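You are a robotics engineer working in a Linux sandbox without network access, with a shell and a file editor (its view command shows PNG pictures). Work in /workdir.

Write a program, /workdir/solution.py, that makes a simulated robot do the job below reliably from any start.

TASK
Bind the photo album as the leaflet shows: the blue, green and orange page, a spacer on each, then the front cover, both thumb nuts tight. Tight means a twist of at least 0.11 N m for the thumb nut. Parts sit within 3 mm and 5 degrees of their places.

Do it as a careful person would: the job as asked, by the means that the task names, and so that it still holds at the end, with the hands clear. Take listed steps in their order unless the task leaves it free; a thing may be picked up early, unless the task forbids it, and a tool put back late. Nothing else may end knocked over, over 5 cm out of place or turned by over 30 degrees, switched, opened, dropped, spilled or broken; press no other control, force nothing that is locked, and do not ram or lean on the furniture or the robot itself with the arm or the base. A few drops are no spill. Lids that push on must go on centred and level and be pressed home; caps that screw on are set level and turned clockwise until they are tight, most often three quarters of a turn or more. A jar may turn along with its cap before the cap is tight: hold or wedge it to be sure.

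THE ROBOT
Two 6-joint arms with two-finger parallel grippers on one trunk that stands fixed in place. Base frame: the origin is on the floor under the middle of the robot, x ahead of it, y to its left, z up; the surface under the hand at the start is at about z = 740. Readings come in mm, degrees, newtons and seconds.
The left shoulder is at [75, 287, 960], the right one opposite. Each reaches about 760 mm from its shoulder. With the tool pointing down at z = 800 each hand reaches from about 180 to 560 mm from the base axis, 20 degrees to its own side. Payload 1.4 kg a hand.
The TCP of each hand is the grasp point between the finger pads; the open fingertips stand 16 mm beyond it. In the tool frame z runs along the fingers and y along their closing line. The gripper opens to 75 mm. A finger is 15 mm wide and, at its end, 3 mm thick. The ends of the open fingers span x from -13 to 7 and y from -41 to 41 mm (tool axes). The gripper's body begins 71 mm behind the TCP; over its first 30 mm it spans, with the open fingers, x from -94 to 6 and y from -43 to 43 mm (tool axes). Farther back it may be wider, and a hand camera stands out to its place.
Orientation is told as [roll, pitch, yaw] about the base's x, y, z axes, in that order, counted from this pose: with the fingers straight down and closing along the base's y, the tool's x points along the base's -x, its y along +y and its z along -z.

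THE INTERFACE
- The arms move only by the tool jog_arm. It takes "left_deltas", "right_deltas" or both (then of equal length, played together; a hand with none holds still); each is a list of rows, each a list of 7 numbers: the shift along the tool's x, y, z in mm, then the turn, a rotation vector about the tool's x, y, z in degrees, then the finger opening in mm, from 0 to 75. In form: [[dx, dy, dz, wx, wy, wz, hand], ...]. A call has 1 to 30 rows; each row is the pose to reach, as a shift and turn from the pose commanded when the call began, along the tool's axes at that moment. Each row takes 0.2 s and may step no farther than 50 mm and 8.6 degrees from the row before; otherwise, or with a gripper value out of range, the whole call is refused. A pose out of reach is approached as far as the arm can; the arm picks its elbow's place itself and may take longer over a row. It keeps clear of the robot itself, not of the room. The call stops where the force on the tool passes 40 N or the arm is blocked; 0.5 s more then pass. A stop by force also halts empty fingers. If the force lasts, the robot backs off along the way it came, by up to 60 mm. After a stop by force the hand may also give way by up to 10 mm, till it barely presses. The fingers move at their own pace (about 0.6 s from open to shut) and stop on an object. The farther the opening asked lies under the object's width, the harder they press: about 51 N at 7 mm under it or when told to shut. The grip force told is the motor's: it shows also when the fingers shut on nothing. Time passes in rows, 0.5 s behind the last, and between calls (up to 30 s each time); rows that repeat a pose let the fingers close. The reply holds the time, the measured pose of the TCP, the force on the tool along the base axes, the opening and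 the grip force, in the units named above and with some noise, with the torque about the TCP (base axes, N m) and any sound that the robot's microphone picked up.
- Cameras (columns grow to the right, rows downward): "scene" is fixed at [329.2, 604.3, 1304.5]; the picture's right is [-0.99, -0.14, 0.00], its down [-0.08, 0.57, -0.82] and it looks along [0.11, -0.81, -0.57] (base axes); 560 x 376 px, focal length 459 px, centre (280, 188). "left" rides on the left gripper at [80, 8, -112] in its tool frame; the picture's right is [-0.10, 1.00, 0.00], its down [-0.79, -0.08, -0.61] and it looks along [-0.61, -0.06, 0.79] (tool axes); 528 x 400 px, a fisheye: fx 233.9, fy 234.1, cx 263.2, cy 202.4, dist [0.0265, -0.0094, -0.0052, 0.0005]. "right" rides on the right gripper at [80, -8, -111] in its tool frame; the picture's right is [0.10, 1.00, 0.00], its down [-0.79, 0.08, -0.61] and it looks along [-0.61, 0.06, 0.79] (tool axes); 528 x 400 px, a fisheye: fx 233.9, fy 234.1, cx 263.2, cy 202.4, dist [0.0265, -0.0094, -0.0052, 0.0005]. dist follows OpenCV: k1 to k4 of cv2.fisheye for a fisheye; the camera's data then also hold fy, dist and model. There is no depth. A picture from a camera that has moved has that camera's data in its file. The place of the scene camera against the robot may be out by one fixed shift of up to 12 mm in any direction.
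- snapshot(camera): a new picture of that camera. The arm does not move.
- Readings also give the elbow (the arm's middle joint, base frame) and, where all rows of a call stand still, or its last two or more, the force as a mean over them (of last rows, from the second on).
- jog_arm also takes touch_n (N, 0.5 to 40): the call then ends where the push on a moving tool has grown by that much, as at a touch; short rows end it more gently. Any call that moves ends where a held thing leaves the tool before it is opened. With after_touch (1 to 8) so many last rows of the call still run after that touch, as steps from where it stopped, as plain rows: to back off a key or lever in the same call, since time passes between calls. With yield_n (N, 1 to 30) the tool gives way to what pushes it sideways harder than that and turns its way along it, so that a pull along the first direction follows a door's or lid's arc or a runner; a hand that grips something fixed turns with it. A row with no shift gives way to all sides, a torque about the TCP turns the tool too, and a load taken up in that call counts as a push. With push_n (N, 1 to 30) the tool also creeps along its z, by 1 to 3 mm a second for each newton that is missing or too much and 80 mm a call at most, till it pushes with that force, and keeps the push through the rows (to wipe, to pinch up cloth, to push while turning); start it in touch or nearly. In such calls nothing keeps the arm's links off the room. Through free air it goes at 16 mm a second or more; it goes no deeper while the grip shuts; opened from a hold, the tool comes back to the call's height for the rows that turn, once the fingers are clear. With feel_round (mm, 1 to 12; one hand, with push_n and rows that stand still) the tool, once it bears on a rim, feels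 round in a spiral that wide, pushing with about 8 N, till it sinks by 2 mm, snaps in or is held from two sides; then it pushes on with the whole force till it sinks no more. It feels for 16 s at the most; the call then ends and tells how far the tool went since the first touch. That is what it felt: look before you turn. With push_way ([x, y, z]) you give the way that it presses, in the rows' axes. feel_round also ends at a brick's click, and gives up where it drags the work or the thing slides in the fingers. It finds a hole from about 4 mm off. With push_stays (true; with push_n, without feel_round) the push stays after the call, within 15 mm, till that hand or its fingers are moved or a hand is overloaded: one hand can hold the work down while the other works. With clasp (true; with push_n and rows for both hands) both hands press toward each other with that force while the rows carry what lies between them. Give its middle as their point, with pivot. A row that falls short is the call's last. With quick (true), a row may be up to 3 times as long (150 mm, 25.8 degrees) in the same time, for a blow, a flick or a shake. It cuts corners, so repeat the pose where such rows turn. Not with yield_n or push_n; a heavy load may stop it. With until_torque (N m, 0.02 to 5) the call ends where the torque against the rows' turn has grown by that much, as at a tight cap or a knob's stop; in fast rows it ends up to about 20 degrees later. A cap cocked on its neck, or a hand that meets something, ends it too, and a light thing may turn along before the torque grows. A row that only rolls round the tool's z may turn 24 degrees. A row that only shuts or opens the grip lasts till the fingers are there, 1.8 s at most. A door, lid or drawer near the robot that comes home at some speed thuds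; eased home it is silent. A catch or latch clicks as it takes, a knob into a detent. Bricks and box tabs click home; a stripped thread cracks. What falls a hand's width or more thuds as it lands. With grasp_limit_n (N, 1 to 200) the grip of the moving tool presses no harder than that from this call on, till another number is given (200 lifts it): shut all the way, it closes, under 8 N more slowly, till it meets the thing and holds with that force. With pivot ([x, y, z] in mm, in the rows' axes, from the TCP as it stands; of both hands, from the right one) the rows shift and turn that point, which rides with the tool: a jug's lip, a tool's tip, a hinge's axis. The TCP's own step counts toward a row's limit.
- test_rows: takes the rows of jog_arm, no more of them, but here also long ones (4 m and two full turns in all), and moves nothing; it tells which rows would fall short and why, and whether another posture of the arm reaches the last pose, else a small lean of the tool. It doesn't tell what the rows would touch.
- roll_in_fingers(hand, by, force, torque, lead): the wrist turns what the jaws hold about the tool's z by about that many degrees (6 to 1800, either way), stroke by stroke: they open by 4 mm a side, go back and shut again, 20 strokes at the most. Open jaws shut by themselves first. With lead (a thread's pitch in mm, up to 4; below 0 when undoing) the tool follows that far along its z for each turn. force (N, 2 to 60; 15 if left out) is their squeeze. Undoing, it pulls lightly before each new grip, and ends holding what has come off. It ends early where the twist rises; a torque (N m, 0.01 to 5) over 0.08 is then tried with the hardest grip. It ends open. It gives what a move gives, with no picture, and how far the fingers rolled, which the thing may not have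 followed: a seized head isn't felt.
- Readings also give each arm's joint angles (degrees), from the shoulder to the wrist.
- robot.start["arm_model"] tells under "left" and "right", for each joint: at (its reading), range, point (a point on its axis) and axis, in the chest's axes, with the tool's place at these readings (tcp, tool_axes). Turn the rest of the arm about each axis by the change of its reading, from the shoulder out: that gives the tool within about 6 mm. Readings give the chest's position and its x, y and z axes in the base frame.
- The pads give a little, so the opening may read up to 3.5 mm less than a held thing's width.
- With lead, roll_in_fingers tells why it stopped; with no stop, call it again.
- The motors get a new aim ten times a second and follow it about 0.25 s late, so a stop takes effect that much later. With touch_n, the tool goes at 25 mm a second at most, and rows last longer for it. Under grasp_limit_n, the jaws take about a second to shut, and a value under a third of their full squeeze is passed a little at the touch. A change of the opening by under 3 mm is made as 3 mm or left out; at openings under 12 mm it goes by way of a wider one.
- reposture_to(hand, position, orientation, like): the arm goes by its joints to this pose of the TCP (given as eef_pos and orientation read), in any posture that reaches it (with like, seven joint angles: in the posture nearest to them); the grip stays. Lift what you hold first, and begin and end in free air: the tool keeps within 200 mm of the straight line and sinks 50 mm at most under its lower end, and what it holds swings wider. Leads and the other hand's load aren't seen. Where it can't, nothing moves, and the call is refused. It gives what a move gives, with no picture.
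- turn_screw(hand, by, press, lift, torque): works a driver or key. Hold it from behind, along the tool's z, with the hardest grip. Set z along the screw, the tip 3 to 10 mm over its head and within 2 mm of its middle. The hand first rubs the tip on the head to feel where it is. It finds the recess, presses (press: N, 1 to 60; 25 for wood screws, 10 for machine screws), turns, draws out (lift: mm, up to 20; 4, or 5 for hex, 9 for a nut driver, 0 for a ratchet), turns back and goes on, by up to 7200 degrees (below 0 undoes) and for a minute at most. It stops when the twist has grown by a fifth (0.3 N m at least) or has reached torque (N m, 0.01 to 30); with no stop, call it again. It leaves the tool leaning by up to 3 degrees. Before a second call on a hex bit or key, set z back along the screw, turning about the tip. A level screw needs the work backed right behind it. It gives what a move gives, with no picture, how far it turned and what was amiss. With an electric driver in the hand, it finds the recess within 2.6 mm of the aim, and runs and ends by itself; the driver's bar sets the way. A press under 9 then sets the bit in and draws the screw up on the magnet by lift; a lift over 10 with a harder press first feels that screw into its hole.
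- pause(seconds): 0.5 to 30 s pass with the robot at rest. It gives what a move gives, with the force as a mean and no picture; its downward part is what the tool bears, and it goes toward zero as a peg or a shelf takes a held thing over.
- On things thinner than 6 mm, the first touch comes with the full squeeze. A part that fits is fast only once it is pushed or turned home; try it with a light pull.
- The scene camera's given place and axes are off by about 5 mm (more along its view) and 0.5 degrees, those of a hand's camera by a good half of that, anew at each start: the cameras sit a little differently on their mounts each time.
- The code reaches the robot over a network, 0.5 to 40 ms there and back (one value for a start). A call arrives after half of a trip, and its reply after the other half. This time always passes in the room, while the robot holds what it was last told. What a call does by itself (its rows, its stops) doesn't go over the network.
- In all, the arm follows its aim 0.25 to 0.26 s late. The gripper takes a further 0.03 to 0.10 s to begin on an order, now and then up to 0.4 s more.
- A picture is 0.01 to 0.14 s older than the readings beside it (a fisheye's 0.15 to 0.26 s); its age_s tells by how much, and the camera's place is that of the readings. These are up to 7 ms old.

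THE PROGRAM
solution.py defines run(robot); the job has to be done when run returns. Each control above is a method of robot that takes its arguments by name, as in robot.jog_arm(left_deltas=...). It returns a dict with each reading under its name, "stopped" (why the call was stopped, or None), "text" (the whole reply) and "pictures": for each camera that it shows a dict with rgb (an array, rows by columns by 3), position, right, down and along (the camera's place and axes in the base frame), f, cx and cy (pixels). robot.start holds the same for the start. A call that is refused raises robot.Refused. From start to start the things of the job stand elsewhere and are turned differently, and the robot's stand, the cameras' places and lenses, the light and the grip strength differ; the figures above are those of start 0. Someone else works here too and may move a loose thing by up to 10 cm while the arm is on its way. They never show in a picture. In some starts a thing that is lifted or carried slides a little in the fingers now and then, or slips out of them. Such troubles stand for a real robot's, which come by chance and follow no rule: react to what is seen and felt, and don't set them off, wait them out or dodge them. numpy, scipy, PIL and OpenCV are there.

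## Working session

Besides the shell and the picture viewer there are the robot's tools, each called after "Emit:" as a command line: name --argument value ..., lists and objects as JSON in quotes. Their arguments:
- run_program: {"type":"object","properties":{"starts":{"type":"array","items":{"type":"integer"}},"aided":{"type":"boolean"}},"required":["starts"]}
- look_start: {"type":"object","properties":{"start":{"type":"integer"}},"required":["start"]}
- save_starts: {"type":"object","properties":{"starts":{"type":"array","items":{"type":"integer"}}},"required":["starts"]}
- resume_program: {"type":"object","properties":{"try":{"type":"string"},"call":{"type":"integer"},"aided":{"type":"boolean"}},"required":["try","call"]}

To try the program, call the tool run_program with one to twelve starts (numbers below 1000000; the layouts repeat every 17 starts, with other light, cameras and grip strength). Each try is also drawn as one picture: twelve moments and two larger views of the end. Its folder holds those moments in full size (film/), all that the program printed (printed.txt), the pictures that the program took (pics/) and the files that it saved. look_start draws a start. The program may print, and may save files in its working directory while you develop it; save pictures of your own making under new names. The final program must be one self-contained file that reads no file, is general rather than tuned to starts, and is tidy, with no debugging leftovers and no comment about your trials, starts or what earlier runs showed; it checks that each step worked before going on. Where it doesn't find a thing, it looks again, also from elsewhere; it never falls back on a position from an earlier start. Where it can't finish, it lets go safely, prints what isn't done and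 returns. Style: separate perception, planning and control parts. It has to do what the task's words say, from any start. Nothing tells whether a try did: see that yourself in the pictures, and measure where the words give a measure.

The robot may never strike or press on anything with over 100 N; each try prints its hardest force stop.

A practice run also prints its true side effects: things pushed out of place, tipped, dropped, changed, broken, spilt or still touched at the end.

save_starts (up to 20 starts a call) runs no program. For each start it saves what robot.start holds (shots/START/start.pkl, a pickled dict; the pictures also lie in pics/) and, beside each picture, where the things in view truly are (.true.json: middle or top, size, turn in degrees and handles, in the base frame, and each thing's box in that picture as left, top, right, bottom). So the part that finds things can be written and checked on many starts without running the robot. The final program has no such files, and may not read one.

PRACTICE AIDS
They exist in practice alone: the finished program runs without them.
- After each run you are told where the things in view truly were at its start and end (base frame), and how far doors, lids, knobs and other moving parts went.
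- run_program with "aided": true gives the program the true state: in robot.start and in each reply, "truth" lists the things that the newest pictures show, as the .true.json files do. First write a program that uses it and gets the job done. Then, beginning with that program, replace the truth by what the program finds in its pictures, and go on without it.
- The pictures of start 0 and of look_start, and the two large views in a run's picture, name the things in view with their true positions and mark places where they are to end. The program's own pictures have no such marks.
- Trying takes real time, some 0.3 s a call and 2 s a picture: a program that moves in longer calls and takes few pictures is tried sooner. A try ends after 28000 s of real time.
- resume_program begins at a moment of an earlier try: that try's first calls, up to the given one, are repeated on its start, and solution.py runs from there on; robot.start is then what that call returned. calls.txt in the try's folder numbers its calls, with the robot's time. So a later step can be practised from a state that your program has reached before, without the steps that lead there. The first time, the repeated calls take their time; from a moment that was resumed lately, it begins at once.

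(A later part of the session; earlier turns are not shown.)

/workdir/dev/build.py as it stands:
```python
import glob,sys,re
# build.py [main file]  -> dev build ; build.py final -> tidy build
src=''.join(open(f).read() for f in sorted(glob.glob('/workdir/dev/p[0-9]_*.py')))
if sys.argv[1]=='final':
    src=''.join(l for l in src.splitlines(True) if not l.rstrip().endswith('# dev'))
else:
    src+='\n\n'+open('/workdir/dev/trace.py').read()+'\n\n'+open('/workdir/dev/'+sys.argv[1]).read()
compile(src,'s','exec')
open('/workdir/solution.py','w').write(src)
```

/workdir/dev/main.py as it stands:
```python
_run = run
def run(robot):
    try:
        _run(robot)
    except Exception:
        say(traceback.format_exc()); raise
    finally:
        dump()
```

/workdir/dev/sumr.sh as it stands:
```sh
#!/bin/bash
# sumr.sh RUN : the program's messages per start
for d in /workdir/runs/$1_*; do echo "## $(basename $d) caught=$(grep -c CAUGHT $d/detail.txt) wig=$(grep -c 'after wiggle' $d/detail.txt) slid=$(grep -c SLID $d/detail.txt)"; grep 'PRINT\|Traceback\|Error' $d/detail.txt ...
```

```bash
cd /workdir; grep -v candidate runs/032_start422/detail.txt | head -30 | cut -c1-200
```

```text
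[57 0s] ===== put on spacer1
[60 109s]   look r cam [ 0.1  1.1  1.6  0.5 -0.4 -0.2] room 1407 0.66
[60 109s] found spacer1 [365.1  -61.73 749.02] 2.68 0.01 moved [47.73 38.72  0.01  0.   -0.01  1.97]
[60 109s] carry right 20.6 direct [315.19  98.49 756.  ] 0.66 lean 7.0 heading 2.68 0.66
[61 126s]     settled [ 0.12  0.04  0.27 -0.16 -0.01  0.02] sag [ 0.05  0.01  0.11 -0.07 -0.01  0.01] [-0.5  0.   0.7]
[62 126s]   look r cam [ 0.9 -1.1  0.6 -0.   0.4  0.3] room 1258 0.62 | spacer1 [ 0.4  0.2 -0.  -0.  -0.   0.2] [102.     0.75   0.95   0.9 ] 
[62 126s] grasp miss [-1.66 -1.07 -1.22 -0.11  0.48  0.12]
[63 130s]     settled [-0.09 -0.45 -0.09  0.24 -0.42 -0.05] sag [ 0.01 -0.17  0.07  0.03 -0.18 -0.01] [0.2 0.7 0.5]
[64 130s]   look r cam [ 0.2 -0.6  0.2  0.1 -0.1  0. ] room 1056 0.61 | spacer1 [ 0.5 -0.2 -0.1 -0.   0.  -0. ] [83.    0.75  0.95  0.92] 
[64 130s] grasp miss [ 0.3   0.97  3.54  0.62 -0.04  0.02]
[65 134s] PRINT Trying to put on spacer1: the right hand has come down on something
[68 140s] ===== put on spacer1
[68 140s] carry left 20.99 direct [315.19  98.49 756.  ] 0.66 lean 7.0 heading 2.92 0.66
[71 152s]     settled [ 0.01 -0.32  0.62 -0.47 -0.05 -0.13] sag [ 0.04 -0.14  0.69 -0.57  0.02  0.06] [-0.7 -0.5  0.3]
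[72 152s]   look l cam [ 0.4 -0.3 -0.7  0.2  0.1 -0.1] room 1080 0.6 | spacer1 [-0.1  0.1 -0.1  0.   0.   0.1] [100.     0.7    0.95   0.87] 
[72 152s] grasp miss [-0.18  0.1  -0.85  0.09 -0.01 -0.34]
[73 156s]     settled [ 0.1   0.14 -1.1   0.94  0.26  0.34] sag [ 0.12 -0.02 -0.19  0.18  0.22  0.33] [ 0.  -0.1  2.5]
[74 156s]   look l cam [ 0.1 -0.1 -0.1  0.1 -0.   0. ] room 928 0.62 | spacer1 [ 0.1 -0.1 -0.1  0.   0.   0. ] [80.    0.78  0.95  0.92] 
[74 156s] grasp miss [ 1.22 -1.46  3.32  0.17 -0.26  0.26]
[75 158s] closed 16.8
[76 158s]   look l cam [ 0.3  0.3  0.2 -0.   0.  -0. ] room 921 0.61 | spacer1 [-0.   1.5 -0.1  0.   0.  -0.5] [58.    0.73  0.95  0.9 ] 
[78 167s]     settled [-0.06  0.32  0.37 -0.21 -0.04  0.  ] sag [ 0.1   0.1  -0.04  0.1   0.2   0.33] [ 0.5 -0.6  0.7]
[79 167s]   look l cam [-1.  -0.4  1.1 -0.3 -0.1  0.1] room 1466 0.62 | back [-0.1  0.4  0.  -0.  -0.   0. ] [113.     0.5    0.5    0.88]  | spacer1 [ 0.3  0.1 -0.1  0.1  0.3  0.1] [64.    0.67  0.95
[79 167s] slide 0.0
[80 171s]     settled [-0.12 -0.11  0.27 -0.28 -0.23 -0.15] sag [ 0.05  0.06  0.07 -0.01  0.11  0.27] [-0.1  0.3  0.8]
[81 171s]   look l cam [-0.5 -0.1  0.1 -0.1 -0.1 -0.1] room 1289 0.6 | spacer1 [ 0.2  0.1 -0.1  0.   0.2  0.1] [64.    0.71  0.95  0.96] 
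[81 171s] holes [-0.57 -0.05  2.83 -0.57 -0.2   3.  ] slid [-0.23  0.05  0.16 -0.05  0.17 -0.07]
[83 174s]   look l cam [ 1.1  0.8  0.1 -0.1  0.   0.2] room 1247 0.6 | spacer1 [ 0.2  0.1 -0.1 -0.   0.2  0.2] [63.    0.73  0.95  0.96] 
[83 174s] in [-0.2   0.49 -5.49 -0.2   0.46 -5.49]
[84 176s] down 27.51 [-0.12  0.75 26.95 -0.12  0.73 26.72] [ 0.2  0.  -0.7]
```

```bash
cd /workdir/dev; export OMP_NUM_THREADS=1 OPENBLAS_NUM_THREADS=1; python build.py main.py; mkdir -p old/v25; cp p*.py trace.py old/v25/
```

```text
(no output)
```

Emit:
run_program --starts '[424,425,426,427,428,429,430,431,432,433,434,435]'

```text
start 424: the program ran to its end; ended at 824 s after 381 calls; force stops 0; side effects: none; picture: runs/033_start424/film.png
truly, at the start (base frame, mm): album page middle [462.0, 30.0, 762.0], turned -90.0 degrees; album spacer middle [314.0, -105.0, 753.0], turned -90.0 degrees; album page middle [462.0, 235.0, 762.0], turned -90.0 degrees; album spacer middle [314.0, -155.0, 753.0], turned -90.0 degrees; album page middle [312.0, 235.0, 762.0], turned -90.0 degrees; album spacer middle [314.0, -205.0, 753.0], turned -90.0 degrees; front cover middle [462.0, -160.0, 763.0], turned -90.0 degrees; thumb nut middle [296.0, -275.0, 755.0], turned -67.0 degrees; thumb nut middle [339.0, -265.0, 755.0], turned -90.0 degrees; back cover middle [314.0, 30.0, 775.0], turned -90.0 degrees; photo album project board middle [384.0, 20.0, 748.0], turned -90.0 degrees; photo album leaflet middle [655.0, 68.0, 873.0], turned -89.0 degrees
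truly, at the end (base frame, mm): album page middle [315.0, 29.0, 759.0], turned -90.0 degrees; album spacer middle [316.0, 93.0, 760.0], turned -91.0 degrees; album page middle [315.0, 29.0, 771.0], turned -91.0 degrees; album spacer middle [315.0, 93.0, 772.0], turned -91.0 degrees; album page middle [315.0, 29.0, 783.0], turned -91.0 degrees; front cover middle [315.0, 29.0, 796.0], turned -90.0 degrees; thumb nut middle [282.0, 94.0, 799.0], turned -60.0 degrees; thumb nut middle [348.0, 93.0, 799.0], turned -76.0 degrees; yellow rainbow t-shirt middle [494.0, -499.0, 773.0], its own corners (two of the hem, then the upper outer ends) [[428.0, -502.0, 741.0], [484.0, -504.0, 741.0], [522.0, -597.0, 741.0], [437.0, -421.0, 746.0]], the middle of its top edge [577.0, -505.0, 742.0], 20% lying open; back cover middle [314.0, 30.0, 775.0], turned -91.0 degrees
[54 100s] Trying to put on spacer1: spacer1 is not where it should be
[381 824s] The album is bound.

start 425: the program ran to its end; ended at 869 s after 379 calls; force stops 0; side effects: none; picture: runs/033_start425/film.png
truly, at the start (base frame, mm): album page middle [562.0, -70.0, 762.0], turned -90.0 degrees; album spacer middle [414.0, -205.0, 753.0], turned -90.0 degrees; album page middle [562.0, 135.0, 762.0], turned -90.0 degrees; album spacer middle [414.0, -255.0, 753.0], turned -90.0 degrees; album page middle [412.0, 135.0, 762.0], turned -90.0 degrees; album spacer middle [414.0, -305.0, 753.0], turned -90.0 degrees; front cover middle [562.0, -260.0, 763.0], turned -90.0 degrees; thumb nut middle [379.0, -365.0, 755.0], turned -90.0 degrees; thumb nut middle [439.0, -365.0, 755.0], turned -90.0 degrees; back cover middle [414.0, -70.0, 775.0], turned -90.0 degrees; photo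 album project board middle [484.0, -80.0, 748.0], turned -90.0 degrees; yellow rainbow t-shirt middle [594.0, -599.0, 773.0], its own corners (two of the hem, then the upper outer ends) [[528.0, -602.0, 741.0], [584.0, -604.0, 741.0], [622.0, -698.0, 741.0], [536.0, -521.0, 746.0]], the middle of its top edge [677.0, -605.0, 742.0], 20% lying open
truly, at the end (base frame, mm): album page middle [414.0, -71.0, 759.0], turned -91.0 degrees; album spacer middle [415.0, -7.0, 760.0], turned -91.0 degrees; album page middle [415.0, -71.0, 771.0], turned -91.0 degrees; album spacer middle [415.0, -7.0, 772.0], turned -91.0 degrees; album page middle [416.0, -70.0, 783.0], turned -90.0 degrees; album spacer middle [415.0, -6.0, 784.0], turned -90.0 degrees; front cover middle [415.0, -70.0, 796.0], turned -90.0 degrees; thumb nut middle [382.0, -6.0, 799.0], turned -113.0 degrees; thumb nut middle [448.0, -6.0, 799.0], turned -102.0 degrees; back cover middle [414.0, -70.0, 775.0], turned -91.0 degrees; yellow rainbow t-shirt middle [594.0, -599.0, 773.0], its own corners (two of the hem, then the upper outer ends) [[528.0, -602.0, 741.0], [584.0, -604.0, 741.0], [622.0, -698.0, 741.0], [536.0, -521.0, 746.0]], the middle of its top edge [677.0, -605.0, 742.0], 20% lying open; photo album project board middle [484.0, -80.0, 748.0], turned -90.0 degrees
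[99 210s] Trying to put on spacer2: spacer2 is not where it should be
[379 869s] The album is bound.

start 426: the program ran to its end; ended at 762 s after 357 calls; force stops 0; side effects: none; picture: runs/033_start426/film.png
truly, at the start (base frame, mm): album page middle [512.0, 30.0, 762.0], turned -90.0 degrees; album spacer middle [364.0, -105.0, 753.0], turned -90.0 degrees; album page middle [512.0, 235.0, 762.0], turned -90.0 degrees; album spacer middle [364.0, -155.0, 753.0], turned -90.0 degrees; album page middle [362.0, 235.0, 762.0], turned -90.0 degrees; album spacer middle [364.0, -205.0, 753.0], turned -90.0 degrees; front cover middle [512.0, -160.0, 763.0], turned -90.0 degrees; thumb nut middle [329.0, -265.0, 755.0], turned -90.0 degrees; thumb nut middle [389.0, -265.0, 755.0], turned -90.0 degrees; back cover middle [364.0, 30.0, 775.0], turned -90.0 degrees; photo album project board middle [434.0, 20.0, 748.0], turned -90.0 degrees; yellow rainbow t-shirt middle [544.0, -499.0, 773.0], its own corners (two of the hem, then the upper outer ends) [[478.0, -502.0, 741.0], [534.0, -504.0, 741.0], [572.0, -598.0, 741.0], [486.0, -421.0, 746.0]], the middle of its top edge [627.0, -505.0, 742.0], 20% lying open; photo album leaflet middle [719.0, 35.0, 873.0], turned -91.0 degrees
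truly, at the end (base frame, mm): album page middle [364.0, 29.0, 759.0], turned -90.0 degrees; album spacer middle [365.0, 93.0, 760.0], turned -91.0 degrees; album page middle [365.0, 29.0, 771.0], turned -91.0 degrees; album spacer middle [365.0, 93.0, 772.0], turned -91.0 degrees; album page middle [365.0, 29.0, 783.0], turned -91.0 degrees; front cover middle [364.0, 29.0, 796.0], turned -91.0 degrees; thumb nut middle [332.0, 94.0, 799.0], turned -78.0 degrees; thumb nut middle [398.0, 93.0, 799.0], turned -83.0 degrees; yellow rainbow t-shirt middle [544.0, -499.0, 773.0], its own corners (two of the hem, then the upper outer ends) [[478.0, -502.0, 741.0], [534.0, -504.0, 741.0], [572.0, -598.0, 741.0], [486.0, -421.0, 746.0]], the middle of its top edge [627.0, -505.0, 742.0], 20% lying open; back cover middle [364.0, 30.0, 775.0], turned -91.0 degrees
[121 254s] Trying to put on orange: the left arm stopped in row 10 (left hand): the held thing left the tool; the commanded pose is now the measured one
[357 762s] The album is bound.

start 427: the program ran to its end; ended at 718 s after 340 calls; force stops 0; side effects: none; picture: runs/033_start427/film.png
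truly, at the start (base frame, mm): album page middle [462.0, -20.0, 762.0], turned -90.0 degrees; album spacer middle [314.0, -155.0, 753.0], turned -90.0 degrees; album page middle [462.0, 185.0, 762.0], turned -90.0 degrees; album spacer middle [314.0, -205.0, 753.0], turned -90.0 degrees; album page middle [312.0, 185.0, 762.0], turned -90.0 degrees; album spacer middle [314.0, -255.0, 753.0], turned -90.0 degrees; front cover middle [462.0, -210.0, 763.0], turned -90.0 degrees; thumb nut middle [279.0, -315.0, 755.0], turned -90.0 degrees; thumb nut middle [339.0, -315.0, 755.0], turned -90.0 degrees; back cover middle [314.0, -20.0, 775.0], turned -90.0 degrees; photo album project board middle [384.0, -30.0, 748.0], turned -90.0 degrees; photo album leaflet middle [669.0, -125.0, 873.0], turned -90.0 degrees
truly, at the end (base frame, mm): album page middle [313.0, -20.0, 759.0], turned -91.0 degrees; album spacer middle [316.0, 44.0, 760.0], turned -91.0 degrees; album page middle [314.0, -21.0, 771.0], turned -91.0 degrees; album spacer middle [316.0, 43.0, 772.0], turned -91.0 degrees; album page middle [315.0, -20.0, 783.0], turned -91.0 degrees; album spacer middle [315.0, 44.0, 784.0], turned -91.0 degrees; front cover middle [315.0, -20.0, 796.0], turned -91.0 degrees; thumb nut middle [282.0, 44.0, 799.0], turned -108.0 degrees; thumb nut middle [348.0, 43.0, 799.0], turned -102.0 degrees; yellow rainbow t-shirt middle [494.0, -549.0, 773.0], its own corners (two of the hem, then the upper outer ends) [[428.0, -552.0, 741.0], [484.0, -554.0, 741.0], [522.0, -647.0, 741.0], [436.0, -471.0, 746.0]], the middle of its top edge [577.0, -555.0, 742.0], 20% lying open; back cover middle [314.0, -20.0, 775.0], turned -91.0 degrees; photo album project board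 middle [384.0, -30.0, 748.0], turned -90.0 degrees
[340 718s] The album is bound.

start 428: the program ran to its end; ended at 922 s after 424 calls; force stops 0; side effects: none; picture: runs/033_start428/film.png
truly, at the start (base frame, mm): album page middle [562.0, 80.0, 762.0], turned -90.0 degrees; album spacer middle [414.0, -55.0, 753.0], turned -90.0 degrees; album page middle [562.0, 285.0, 762.0], turned -90.0 degrees; album spacer middle [414.0, -105.0, 753.0], turned -90.0 degrees; album page middle [412.0, 285.0, 762.0], turned -90.0 degrees; album spacer middle [414.0, -155.0, 753.0], turned -90.0 degrees; front cover middle [562.0, -110.0, 763.0], turned -90.0 degrees; thumb nut middle [379.0, -215.0, 755.0], turned -90.0 degrees; thumb nut middle [454.0, -198.0, 755.0], turned 169.0 degrees; back cover middle [414.0, 80.0, 775.0], turned -90.0 degrees; photo album project board middle [484.0, 70.0, 748.0], turned -90.0 degrees
truly, at the end (base frame, mm): album page middle [414.0, 80.0, 759.0], turned -90.0 degrees; album spacer middle [414.0, 144.0, 760.0], turned -90.0 degrees; album page middle [414.0, 80.0, 771.0], turned -90.0 degrees; album spacer middle [415.0, 144.0, 772.0], turned -90.0 degrees; album page middle [413.0, 80.0, 783.0], turned -91.0 degrees; album spacer middle [415.0, 144.0, 784.0], turned -91.0 degrees; front cover middle [414.0, 80.0, 796.0], turned -91.0 degrees; thumb nut middle [382.0, 144.0, 799.0], turned -138.0 degrees; thumb nut middle [448.0, 144.0, 799.0], turned 131.0 degrees; yellow rainbow t-shirt middle [594.0, -449.0, 773.0], its own corners (two of the hem, then the upper outer ends) [[528.0, -452.0, 741.0], [584.0, -454.0, 741.0], [622.0, -547.0, 741.0], [537.0, -371.0, 746.0]], the middle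 of its top edge [677.0, -455.0, 742.0], 20% lying open; back cover middle [414.0, 80.0, 775.0], turned -91.0 degrees; photo album project board middle [484.0, 70.0, 748.0], turned -90.0 degrees
[424 922s] The album is bound.

start 429: the program ran to its end; ended at 759 s after 350 calls; force stops 0; side effects: none; picture: runs/033_start429/film.png
truly, at the start (base frame, mm): album page middle [512.0, -20.0, 762.0], turned -90.0 degrees; album spacer middle [364.0, -155.0, 753.0], turned -90.0 degrees; album page middle [512.0, 185.0, 762.0], turned -90.0 degrees; album spacer middle [364.0, -205.0, 753.0], turned -90.0 degrees; album page middle [362.0, 185.0, 762.0], turned -90.0 degrees; album spacer middle [364.0, -255.0, 753.0], turned -90.0 degrees; front cover middle [512.0, -210.0, 763.0], turned -90.0 degrees; thumb nut middle [329.0, -315.0, 755.0], turned -90.0 degrees; thumb nut middle [380.0, -324.0, 755.0], turned 73.0 degrees; back cover middle [364.0, -20.0, 775.0], turned -90.0 degrees; photo album project board middle [434.0, -30.0, 748.0], turned -90.0 degrees; photo album leaflet middle [708.0, 21.0, 873.0], turned -88.0 degrees
truly, at the end (base frame, mm): album page middle [366.0, -20.0, 759.0], turned -90.0 degrees; album spacer middle [365.0, 44.0, 760.0], turned -89.0 degrees; album page middle [366.0, -20.0, 771.0], turned -90.0 degrees; album spacer middle [366.0, 44.0, 772.0], turned -90.0 degrees; album page middle [365.0, -20.0, 783.0], turned -90.0 degrees; album spacer middle [365.0, 44.0, 784.0], turned -90.0 degrees; front cover middle [366.0, -20.0, 796.0], turned -90.0 degrees; thumb nut middle [332.0, 44.0, 799.0], turned -103.0 degrees; thumb nut middle [398.0, 44.0, 799.0], turned 60.0 degrees; yellow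 rainbow t-shirt middle [544.0, -549.0, 773.0], its own corners (two of the hem, then the upper outer ends) [[478.0, -552.0, 741.0], [534.0, -554.0, 741.0], [572.0, -648.0, 741.0], [486.0, -471.0, 746.0]], the middle of its top edge [627.0, -555.0, 742.0], 20% lying open; back cover middle [364.0, -20.0, 775.0], turned -91.0 degrees
[350 759s] The album is bound.

start 430: the program ran to its end; ended at 870 s after 369 calls; force stops 0; side effects: none; picture: runs/033_start430/film.png
truly, at the start (base frame, mm): album page middle [562.0, -70.0, 762.0], turned -90.0 degrees; album spacer middle [414.0, -205.0, 753.0], turned -90.0 degrees; album page middle [562.0, 135.0, 762.0], turned -90.0 degrees; album spacer middle [414.0, -255.0, 753.0], turned -90.0 degrees; album page middle [412.0, 135.0, 762.0], turned -90.0 degrees; album spacer middle [414.0, -305.0, 753.0], turned -90.0 degrees; front cover middle [562.0, -260.0, 763.0], turned -90.0 degrees; thumb nut middle [379.0, -365.0, 755.0], turned -90.0 degrees; thumb nut middle [439.0, -365.0, 755.0], turned -90.0 degrees; back cover middle [414.0, -70.0, 775.0], turned -90.0 degrees; photo album project board middle [484.0, -80.0, 748.0], turned -90.0 degrees; photo album leaflet middle [760.0, -101.0, 873.0], turned -93.0 degrees
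truly, at the end (base frame, mm): album page middle [415.0, -70.0, 759.0], turned -91.0 degrees; album spacer middle [415.0, -6.0, 760.0], turned -91.0 degrees; album page middle [414.0, -70.0, 771.0], turned -91.0 degrees; album spacer middle [415.0, -6.0, 772.0], turned -91.0 degrees; album page middle [414.0, -69.0, 783.0], turned -91.0 degrees; album spacer middle [415.0, -5.0, 784.0], turned -91.0 degrees; front cover middle [414.0, -70.0, 796.0], turned -91.0 degrees; thumb nut middle [382.0, -6.0, 799.0], turned -113.0 degrees; thumb nut middle [448.0, -6.0, 799.0], turned -100.0 degrees; yellow rainbow t-shirt middle [594.0, -599.0, 773.0], its own corners (two of the hem, then the upper outer ends) [[528.0, -602.0, 741.0], [584.0, -604.0, 741.0], [622.0, -698.0, 741.0], [536.0, -521.0, 746.0]], the middle of its top edge [677.0, -605.0, 742.0], 20% lying open; back cover middle [414.0, -70.0, 775.0], turned -91.0 degrees; photo album project board middle [484.0, -80.0, 748.0], turned -90.0 degrees
[185 425s] Trying to put on front: the right arm stopped in row 8 (right hand): the held thing left the tool; the commanded pose is now the measured one
[369 870s] The album is bound.

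start 431: the program ran to its end; ended at 880 s after 403 calls; force stops 0; side effects: none; picture: runs/033_start431/film.png
truly, at the start (base frame, mm): album page middle [462.0, 80.0, 762.0], turned -90.0 degrees; album spacer middle [314.0, -55.0, 753.0], turned -90.0 degrees; album page middle [462.0, 285.0, 762.0], turned -90.0 degrees; album spacer middle [314.0, -105.0, 753.0], turned -90.0 degrees; album page middle [312.0, 285.0, 762.0], turned -90.0 degrees; album spacer middle [314.0, -155.0, 753.0], turned -90.0 degrees; front cover middle [462.0, -110.0, 763.0], turned -90.0 degrees; thumb nut middle [279.0, -215.0, 755.0], turned -90.0 degrees; thumb nut middle [332.0, -207.0, 755.0], turned -136.0 degrees; back cover middle [314.0, 80.0, 775.0], turned -90.0 degrees; photo album project board middle [384.0, 70.0, 748.0], turned -90.0 degrees; photo album leaflet middle [643.0, -12.0, 873.0], turned -89.0 degrees
truly, at the end (base frame, mm): album page middle [314.0, 80.0, 759.0], turned -90.0 degrees; album spacer middle [315.0, 144.0, 760.0], turned -90.0 degrees; album page middle [314.0, 80.0, 771.0], turned -91.0 degrees; album spacer middle [315.0, 144.0, 772.0], turned -91.0 degrees; album page middle [314.0, 79.0, 783.0], turned -91.0 degrees; front cover middle [314.0, 79.0, 796.0], turned -91.0 degrees; thumb nut middle [282.0, 144.0, 799.0], turned -142.0 degrees; thumb nut middle [348.0, 143.0, 799.0], turned -175.0 degrees; yellow rainbow t-shirt middle [494.0, -449.0, 773.0], its own corners (two of the hem, then the upper outer ends) [[428.0, -452.0, 741.0], [484.0, -454.0, 741.0], [522.0, -547.0, 741.0], [436.0, -371.0, 746.0]], the middle of its top edge [577.0, -455.0, 742.0], 20% lying open; back cover middle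 [314.0, 80.0, 775.0], turned -91.0 degrees; photo album project board middle [384.0, 70.0, 748.0], turned -90.0 degrees
[141 275s] Trying to put on spacer3: the right arm stopped in row 11 (right hand): the held thing left the tool; the commanded pose is now the measured one
[152 304s] Trying to put on spacer3: the right arm stopped in row 11 (right hand): the held thing left the tool; the commanded pose is now the measured one
[173 355s] Trying to put on spacer3: spacer3 is not where it should be
[403 880s] The album is bound.

start 432: the program ran to its end; ended at 900 s after 401 calls; force stops 0; side effects: none; picture: runs/033_start432/film.png
truly, at the start (base frame, mm): album page middle [562.0, 130.0, 762.0], turned -90.0 degrees; album spacer middle [414.0, -5.0, 753.0], turned -90.0 degrees; album page middle [562.0, 335.0, 762.0], turned -90.0 degrees; album spacer middle [414.0, -55.0, 753.0], turned -90.0 degrees; album page middle [412.0, 335.0, 762.0], turned -90.0 degrees; album spacer middle [414.0, -105.0, 753.0], turned -90.0 degrees; front cover middle [562.0, -60.0, 763.0], turned -90.0 degrees; thumb nut middle [379.0, -165.0, 755.0], turned -90.0 degrees; thumb nut middle [439.0, -165.0, 755.0], turned -90.0 degrees; back cover middle [414.0, 130.0, 775.0], turned -90.0 degrees; photo album project board middle [484.0, 120.0, 748.0], turned -90.0 degrees; yellow rainbow t-shirt middle [594.0, -399.0, 773.0], its own corners (two of the hem, then the upper outer ends) [[528.0, -402.0, 741.0], [584.0, -404.0, 741.0], [622.0, -498.0, 741.0], [536.0, -321.0, 746.0]], the middle of its top edge [677.0, -405.0, 742.0], 20% lying open; photo album leaflet middle [754.0, 155.0, 873.0], turned -92.0 degrees
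truly, at the end (base frame, mm): album page middle [414.0, 130.0, 759.0], turned -91.0 degrees; album spacer middle [415.0, 194.0, 760.0], turned -90.0 degrees; album page middle [414.0, 130.0, 771.0], turned -91.0 degrees; album spacer middle [415.0, 195.0, 772.0], turned -91.0 degrees; album page middle [413.0, 130.0, 783.0], turned -91.0 degrees; front cover middle [414.0, 130.0, 796.0], turned -91.0 degrees; thumb nut middle [382.0, 195.0, 799.0], turned -137.0 degrees; thumb nut middle [448.0, 194.0, 799.0], turned -130.0 degrees; back cover middle [414.0, 130.0, 775.0], turned -91.0 degrees; yellow rainbow t-shirt middle [594.0, -399.0, 773.0], its own corners (two of the hem, then the upper outer ends) [[528.0, -402.0, 741.0], [584.0, -404.0, 741.0], [622.0, -498.0, 741.0], [536.0, -321.0, 746.0]], the middle of its top edge [677.0, -405.0, 742.0], 20% lying open; photo album project board middle [484.0, 120.0, 748.0], turned -90.0 degrees
[401 900s] The album is bound.

start 433: the program ran to its end; ended at 907 s after 407 calls; force stops 0; side effects: none; picture: runs/033_start433/film.png
truly, at the start (base frame, mm): album page middle [512.0, 80.0, 762.0], turned -90.0 degrees; album spacer middle [364.0, -55.0, 753.0], turned -90.0 degrees; album page middle [512.0, 285.0, 762.0], turned -90.0 degrees; album spacer middle [364.0, -105.0, 753.0], turned -90.0 degrees; album page middle [362.0, 285.0, 762.0], turned -90.0 degrees; album spacer middle [364.0, -155.0, 753.0], turned -90.0 degrees; front cover middle [505.0, -96.0, 763.0], turned 78.0 degrees; thumb nut middle [329.0, -215.0, 755.0], turned -90.0 degrees; thumb nut middle [389.0, -215.0, 755.0], turned -90.0 degrees; back cover middle [364.0, 80.0, 775.0], turned -90.0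 degrees; photo album project board middle [434.0, 70.0, 748.0], turned -90.0 degrees; yellow rainbow t-shirt middle [544.0, -449.0, 773.0], its own corners (two of the hem, then the upper outer ends) [[478.0, -452.0, 741.0], [534.0, -454.0, 741.0], [572.0, -547.0, 741.0], [487.0, -371.0, 746.0]], the middle of its top edge [627.0, -455.0, 742.0], 20% lying open
truly, at the end (base frame, mm): album page middle [364.0, 80.0, 759.0], turned -90.0 degrees; album spacer middle [365.0, 145.0, 760.0], turned -91.0 degrees; album page middle [364.0, 80.0, 771.0], turned -91.0 degrees; album spacer middle [365.0, 145.0, 772.0], turned -91.0 degrees; album page middle [364.0, 80.0, 783.0], turned -91.0 degrees; front cover middle [364.0, 80.0, 796.0], turned -91.0 degrees; thumb nut middle [332.0, 144.0, 799.0], turned -132.0 degrees; thumb nut middle [398.0, 144.0, 799.0], turned -124.0 degrees; yellow rainbow t-shirt middle [544.0, -449.0, 773.0], its own corners (two of the hem, then the upper outer ends) [[478.0, -452.0, 741.0], [534.0, -454.0, 741.0], [572.0, -547.0, 741.0], [487.0, -371.0, 746.0]], the middle of its top edge [627.0, -455.0, 742.0], 20% lying open; back cover middle [364.0, 80.0, 775.0], turned -91.0 degrees; photo album project board middle [434.0, 70.0, 748.0], turned -90.0 degrees
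[407 907s] The album is bound.

start 434: the program ran to its end; ended at 1007 s after 442 calls; force stops 0; side effects: none; picture: runs/033_start434/film.png
truly, at the start (base frame, mm): album page middle [562.0, 80.0, 762.0], turned -90.0 degrees; album spacer middle [414.0, -55.0, 753.0], turned -90.0 degrees; album page middle [562.0, 285.0, 762.0], turned -90.0 degrees; album spacer middle [414.0, -105.0, 753.0], turned -90.0 degrees; album page middle [412.0, 285.0, 762.0], turned -90.0 degrees; album spacer middle [414.0, -155.0, 753.0], turned -90.0 degrees; front cover middle [562.0, -110.0, 763.0], turned -90.0 degrees; thumb nut middle [387.0, -205.0, 755.0], turned 149.0 degrees; thumb nut middle [439.0, -215.0, 755.0], turned -90.0 degrees; back cover middle [414.0, 80.0, 775.0], turned -90.0 degrees; photo album project board middle [484.0, 70.0, 748.0], turned -90.0 degrees
truly, at the end (base frame, mm): album page middle [415.0, 81.0, 759.0], turned -91.0 degrees; album spacer middle [415.0, 144.0, 760.0], turned -91.0 degrees; album page middle [414.0, 81.0, 771.0], turned -91.0 degrees; album spacer middle [414.0, 145.0, 772.0], turned -91.0 degrees; album page middle [414.0, 81.0, 783.0], turned -91.0 degrees; front cover middle [413.0, 80.0, 796.0], turned -91.0 degrees; thumb nut middle [382.0, 144.0, 799.0], turned 36.0 degrees; thumb nut middle [448.0, 144.0, 799.0], turned -129.0 degrees; yellow rainbow t-shirt middle [594.0, -449.0, 773.0], its own corners (two of the hem, then the upper outer ends) [[528.0, -452.0, 741.0], [584.0, -454.0, 741.0], [622.0, -547.0, 741.0], [537.0, -371.0, 746.0]], the middle of its top edge [677.0, -455.0, 742.0], 20% lying open; back cover middle [414.0, 80.0, 775.0], turned -91.0 degrees
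[31 56s] Trying to put on blue: the left arm stopped in row 7 (left hand): the held thing left the tool; the commanded pose is now the measured one
[97 214s] Trying to put on green: the left arm stopped in row 6 (left hand): the held thing left the tool; the commanded pose is now the measured one
[252 565s] Trying to put on nut1: nut1 is not where it should be
[442 1007s] The album is bound.

start 435: the program ran to its end; ended at 812 s after 360 calls; force stops 0; side effects: none; picture: runs/033_start435/film.png
truly, at the start (base frame, mm): album page middle [562.0, -70.0, 762.0], turned -90.0 degrees; album spacer middle [414.0, -205.0, 753.0], turned -90.0 degrees; album page middle [562.0, 135.0, 762.0], turned -90.0 degrees; album spacer middle [414.0, -255.0, 753.0], turned -90.0 degrees; album page middle [412.0, 135.0, 762.0], turned -90.0 degrees; album spacer middle [414.0, -305.0, 753.0], turned -90.0 degrees; front cover middle [562.0, -260.0, 763.0], turned -90.0 degrees; thumb nut middle [379.0, -365.0, 755.0], turned -90.0 degrees; thumb nut middle [439.0, -365.0, 755.0], turned -90.0 degrees; back cover middle [414.0, -70.0, 775.0], turned -90.0 degrees; photo album project board middle [484.0, -80.0, 748.0], turned -90.0 degrees
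truly, at the end (base frame, mm): album page middle [414.0, -70.0, 759.0], turned -91.0 degrees; album spacer middle [415.0, -6.0, 760.0], turned -91.0 degrees; album page middle [414.0, -70.0, 771.0], turned -91.0 degrees; album spacer middle [416.0, -6.0, 772.0], turned -91.0 degrees; album page middle [415.0, -70.0, 783.0], turned -91.0 degrees; album spacer middle [415.0, -6.0, 784.0], turned -91.0 degrees; front cover middle [415.0, -70.0, 796.0], turned -90.0 degrees; thumb nut middle [382.0, -6.0, 799.0], turned -116.0 degrees; thumb nut middle [448.0, -6.0, 799.0], turned -97.0 degrees; back cover middle [414.0, -70.0, 775.0], turned -91.0 degrees; yellow rainbow t-shirt middle [594.0, -599.0, 773.0], its own corners (two of the hem, then the upper outer ends) [[528.0, -602.0, 741.0], [584.0, -604.0, 741.0], [622.0, -698.0, 741.0], [536.0, -521.0, 746.0]], the middle of its top edge [677.0, -605.0, 742.0], 20% lying open; photo album project board middle [484.0, -80.0, 748.0], turned -90.0 degrees
[51 94s] Trying to put on spacer1: spacer1 is not where it should be
[360 812s] The album is bound.
```

```bash
cd /workdir/dev; export OMP_NUM_THREADS=1 OPENBLAS_NUM_THREADS=1; ls; ls ../runs | tail -20; python t65.py 033 | tail -20
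```

```text
D.pkl
G.pkl
ana.py
ba.py
bench.pkl
bench.py
body.pkl
build.py
cal.pkl
cmp20.py
detail.txt
drops.pkl
drops_old.pkl
e1.py
e2.py
ed.py
explore1.py
explore2.py
explore3.py
fing.py
fing2.py
fr.pkl
gain.pkl
geo0.py
lib.py
load.py
main.py
mkbench.py
mkdrops.py
mkdrops2.py
mont.py
o1.txt
o2.txt
old
p1_geom.py
p2_model.py
p3_vision.py
p3_world.py
p4_kin.py
p5_plan.py
p6_arm.py
p7_job.py
plans_v19.txt
see.py
see2.py
seek.pkl
seek_base.pkl
seek_v22a.pkl
slides.pkl
sumr.sh
t1.py
t10.py
t11.py
t12.py
t13.py
t14.py
t15.py
t16.py
t2.py
t20.py
t21.py
t22.py
t23.py
t24.py
t25.py
t26.py
t27.py
t28.py
t29.py
t3.py
t30.py
t31.py
t32.py
t33.py
t34.py
t35.py
t36.py
t37.py
t38.py
t39.py
t4.py
t40.py
t41.py
t42.py
t43.py
t44.py
t45.py
t46.py
t47.py
t48.py
t49.py
t5.py
t50.py
t51.py
t52.py
t53.py
t54.py
t55.py
t56.py
t57.py
t58.py
t59.py
t6.py
t60.py
t61.py
t62.py
t63.py
t64.py
t65.py
t66.py
t67.py
t68.py
t69.py
t7.py
t70.py
t71.py
t72.py
t73.py
t74.py
t75.py
t76.py
t77.py
t78.py
t79.py
t8.py
t80.py
t9.py
tips.pkl
trace.py
x1.py
x10.py
x11.py
x12.py
x2.py
x3.py
x4.py
x5.py
x6.py
x7.py
x8.py
x9.py
xlib.py
xlib2.py
xlib3.py
029_start421
029_start422
029_start423
030_start420
030_start422
031_start420
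031_start422
032_start422
033_start424
033_start425
033_start426
033_start427
033_start428
033_start429
033_start430
033_start431
033_start432
033_start433
033_start434
033_start435
blue 12 direct 12 wiggle 0 fail 0
green 12 direct 12 wiggle 0 fail 0
orange 13 direct 10 wiggle 2 fail 1
front 12 direct 12 wiggle 0 fail 0
spacer 36 direct 36 wiggle 0 fail 0
nut1 12 direct 10 wiggle 2 fail 0
  direct mean [ 0.13  0.28 -2.6 ] std [0.57 0.28 0.7 ]
  W 033_start431 ['r', '14.0', '57.93'] [ 0.41 -0.06 -0.14] [ 0.92  2.59 -3.73]
  W 033_start432 ['l', '0.0', '-0.03'] [-0.29 -0.3  -0.36] [ 1.23 -0.27 -4.02]
nut2 12 direct 10 wiggle 2 fail 0
  direct mean [ 0.65 -0.03 -3.07] std [0.53 0.31 0.39]
  W 033_start424 ['r', '14.0', '57.19'] [ 0.19 -0.23  0.15] [ 0.52  1.27 -3.53]
  W 033_start432 ['l', '0.0', '-0.07'] [-1.15  0.36 -0.02] [ 1.15 -0.18 -3.65]
```

```bash
cd /workdir/dev; bash sumr.sh 033 | cut -c1-200 | head -120
```

```text
## 033_start424 caught=2 wig=1 slid=0
[54] put on spacer1: spacer1 is not where it should be;[381] The album is bound.;
## 033_start425 caught=3 wig=2 slid=0
[99] put on spacer2: spacer2 is not where it should be;[379] The album is bound.;
## 033_start426 caught=1 wig=0 slid=0
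[121] put on orange: the left arm stopped in row 10 (left hand): the held thing left the tool; the commanded p;[357] The album is bound.;
## 033_start427 caught=2 wig=0 slid=0
[340] The album is bound.;
## 033_start428 caught=5 wig=0 slid=0
[424] The album is bound.;
## 033_start429 caught=3 wig=0 slid=0
[350] The album is bound.;
## 033_start430 caught=5 wig=0 slid=0
[185] put on front: the right arm stopped in row 8 (right hand): the held thing left the tool; the commanded p;[369] The album is bound.;
## 033_start431 caught=0 wig=1 slid=0
[141] put on spacer3: the right arm stopped in row 11 (right hand): the held thing left the tool; the commande;[152] put on spacer3: the right arm stopped in row 11 (right hand): the held thing left t
## 033_start432 caught=4 wig=3 slid=0
[401] The album is bound.;
## 033_start433 caught=5 wig=0 slid=0
[407] The album is bound.;
## 033_start434 caught=4 wig=0 slid=0
[31] put on blue: the left arm stopped in row 7 (left hand): the held thing left the tool; the commanded pose ;[97] put on green: the left arm stopped in row 6 (left hand): the held thing left the too
## 033_start435 caught=2 wig=2 slid=0
[51] put on spacer1: spacer1 is not where it should be;[360] The album is bound.;
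```

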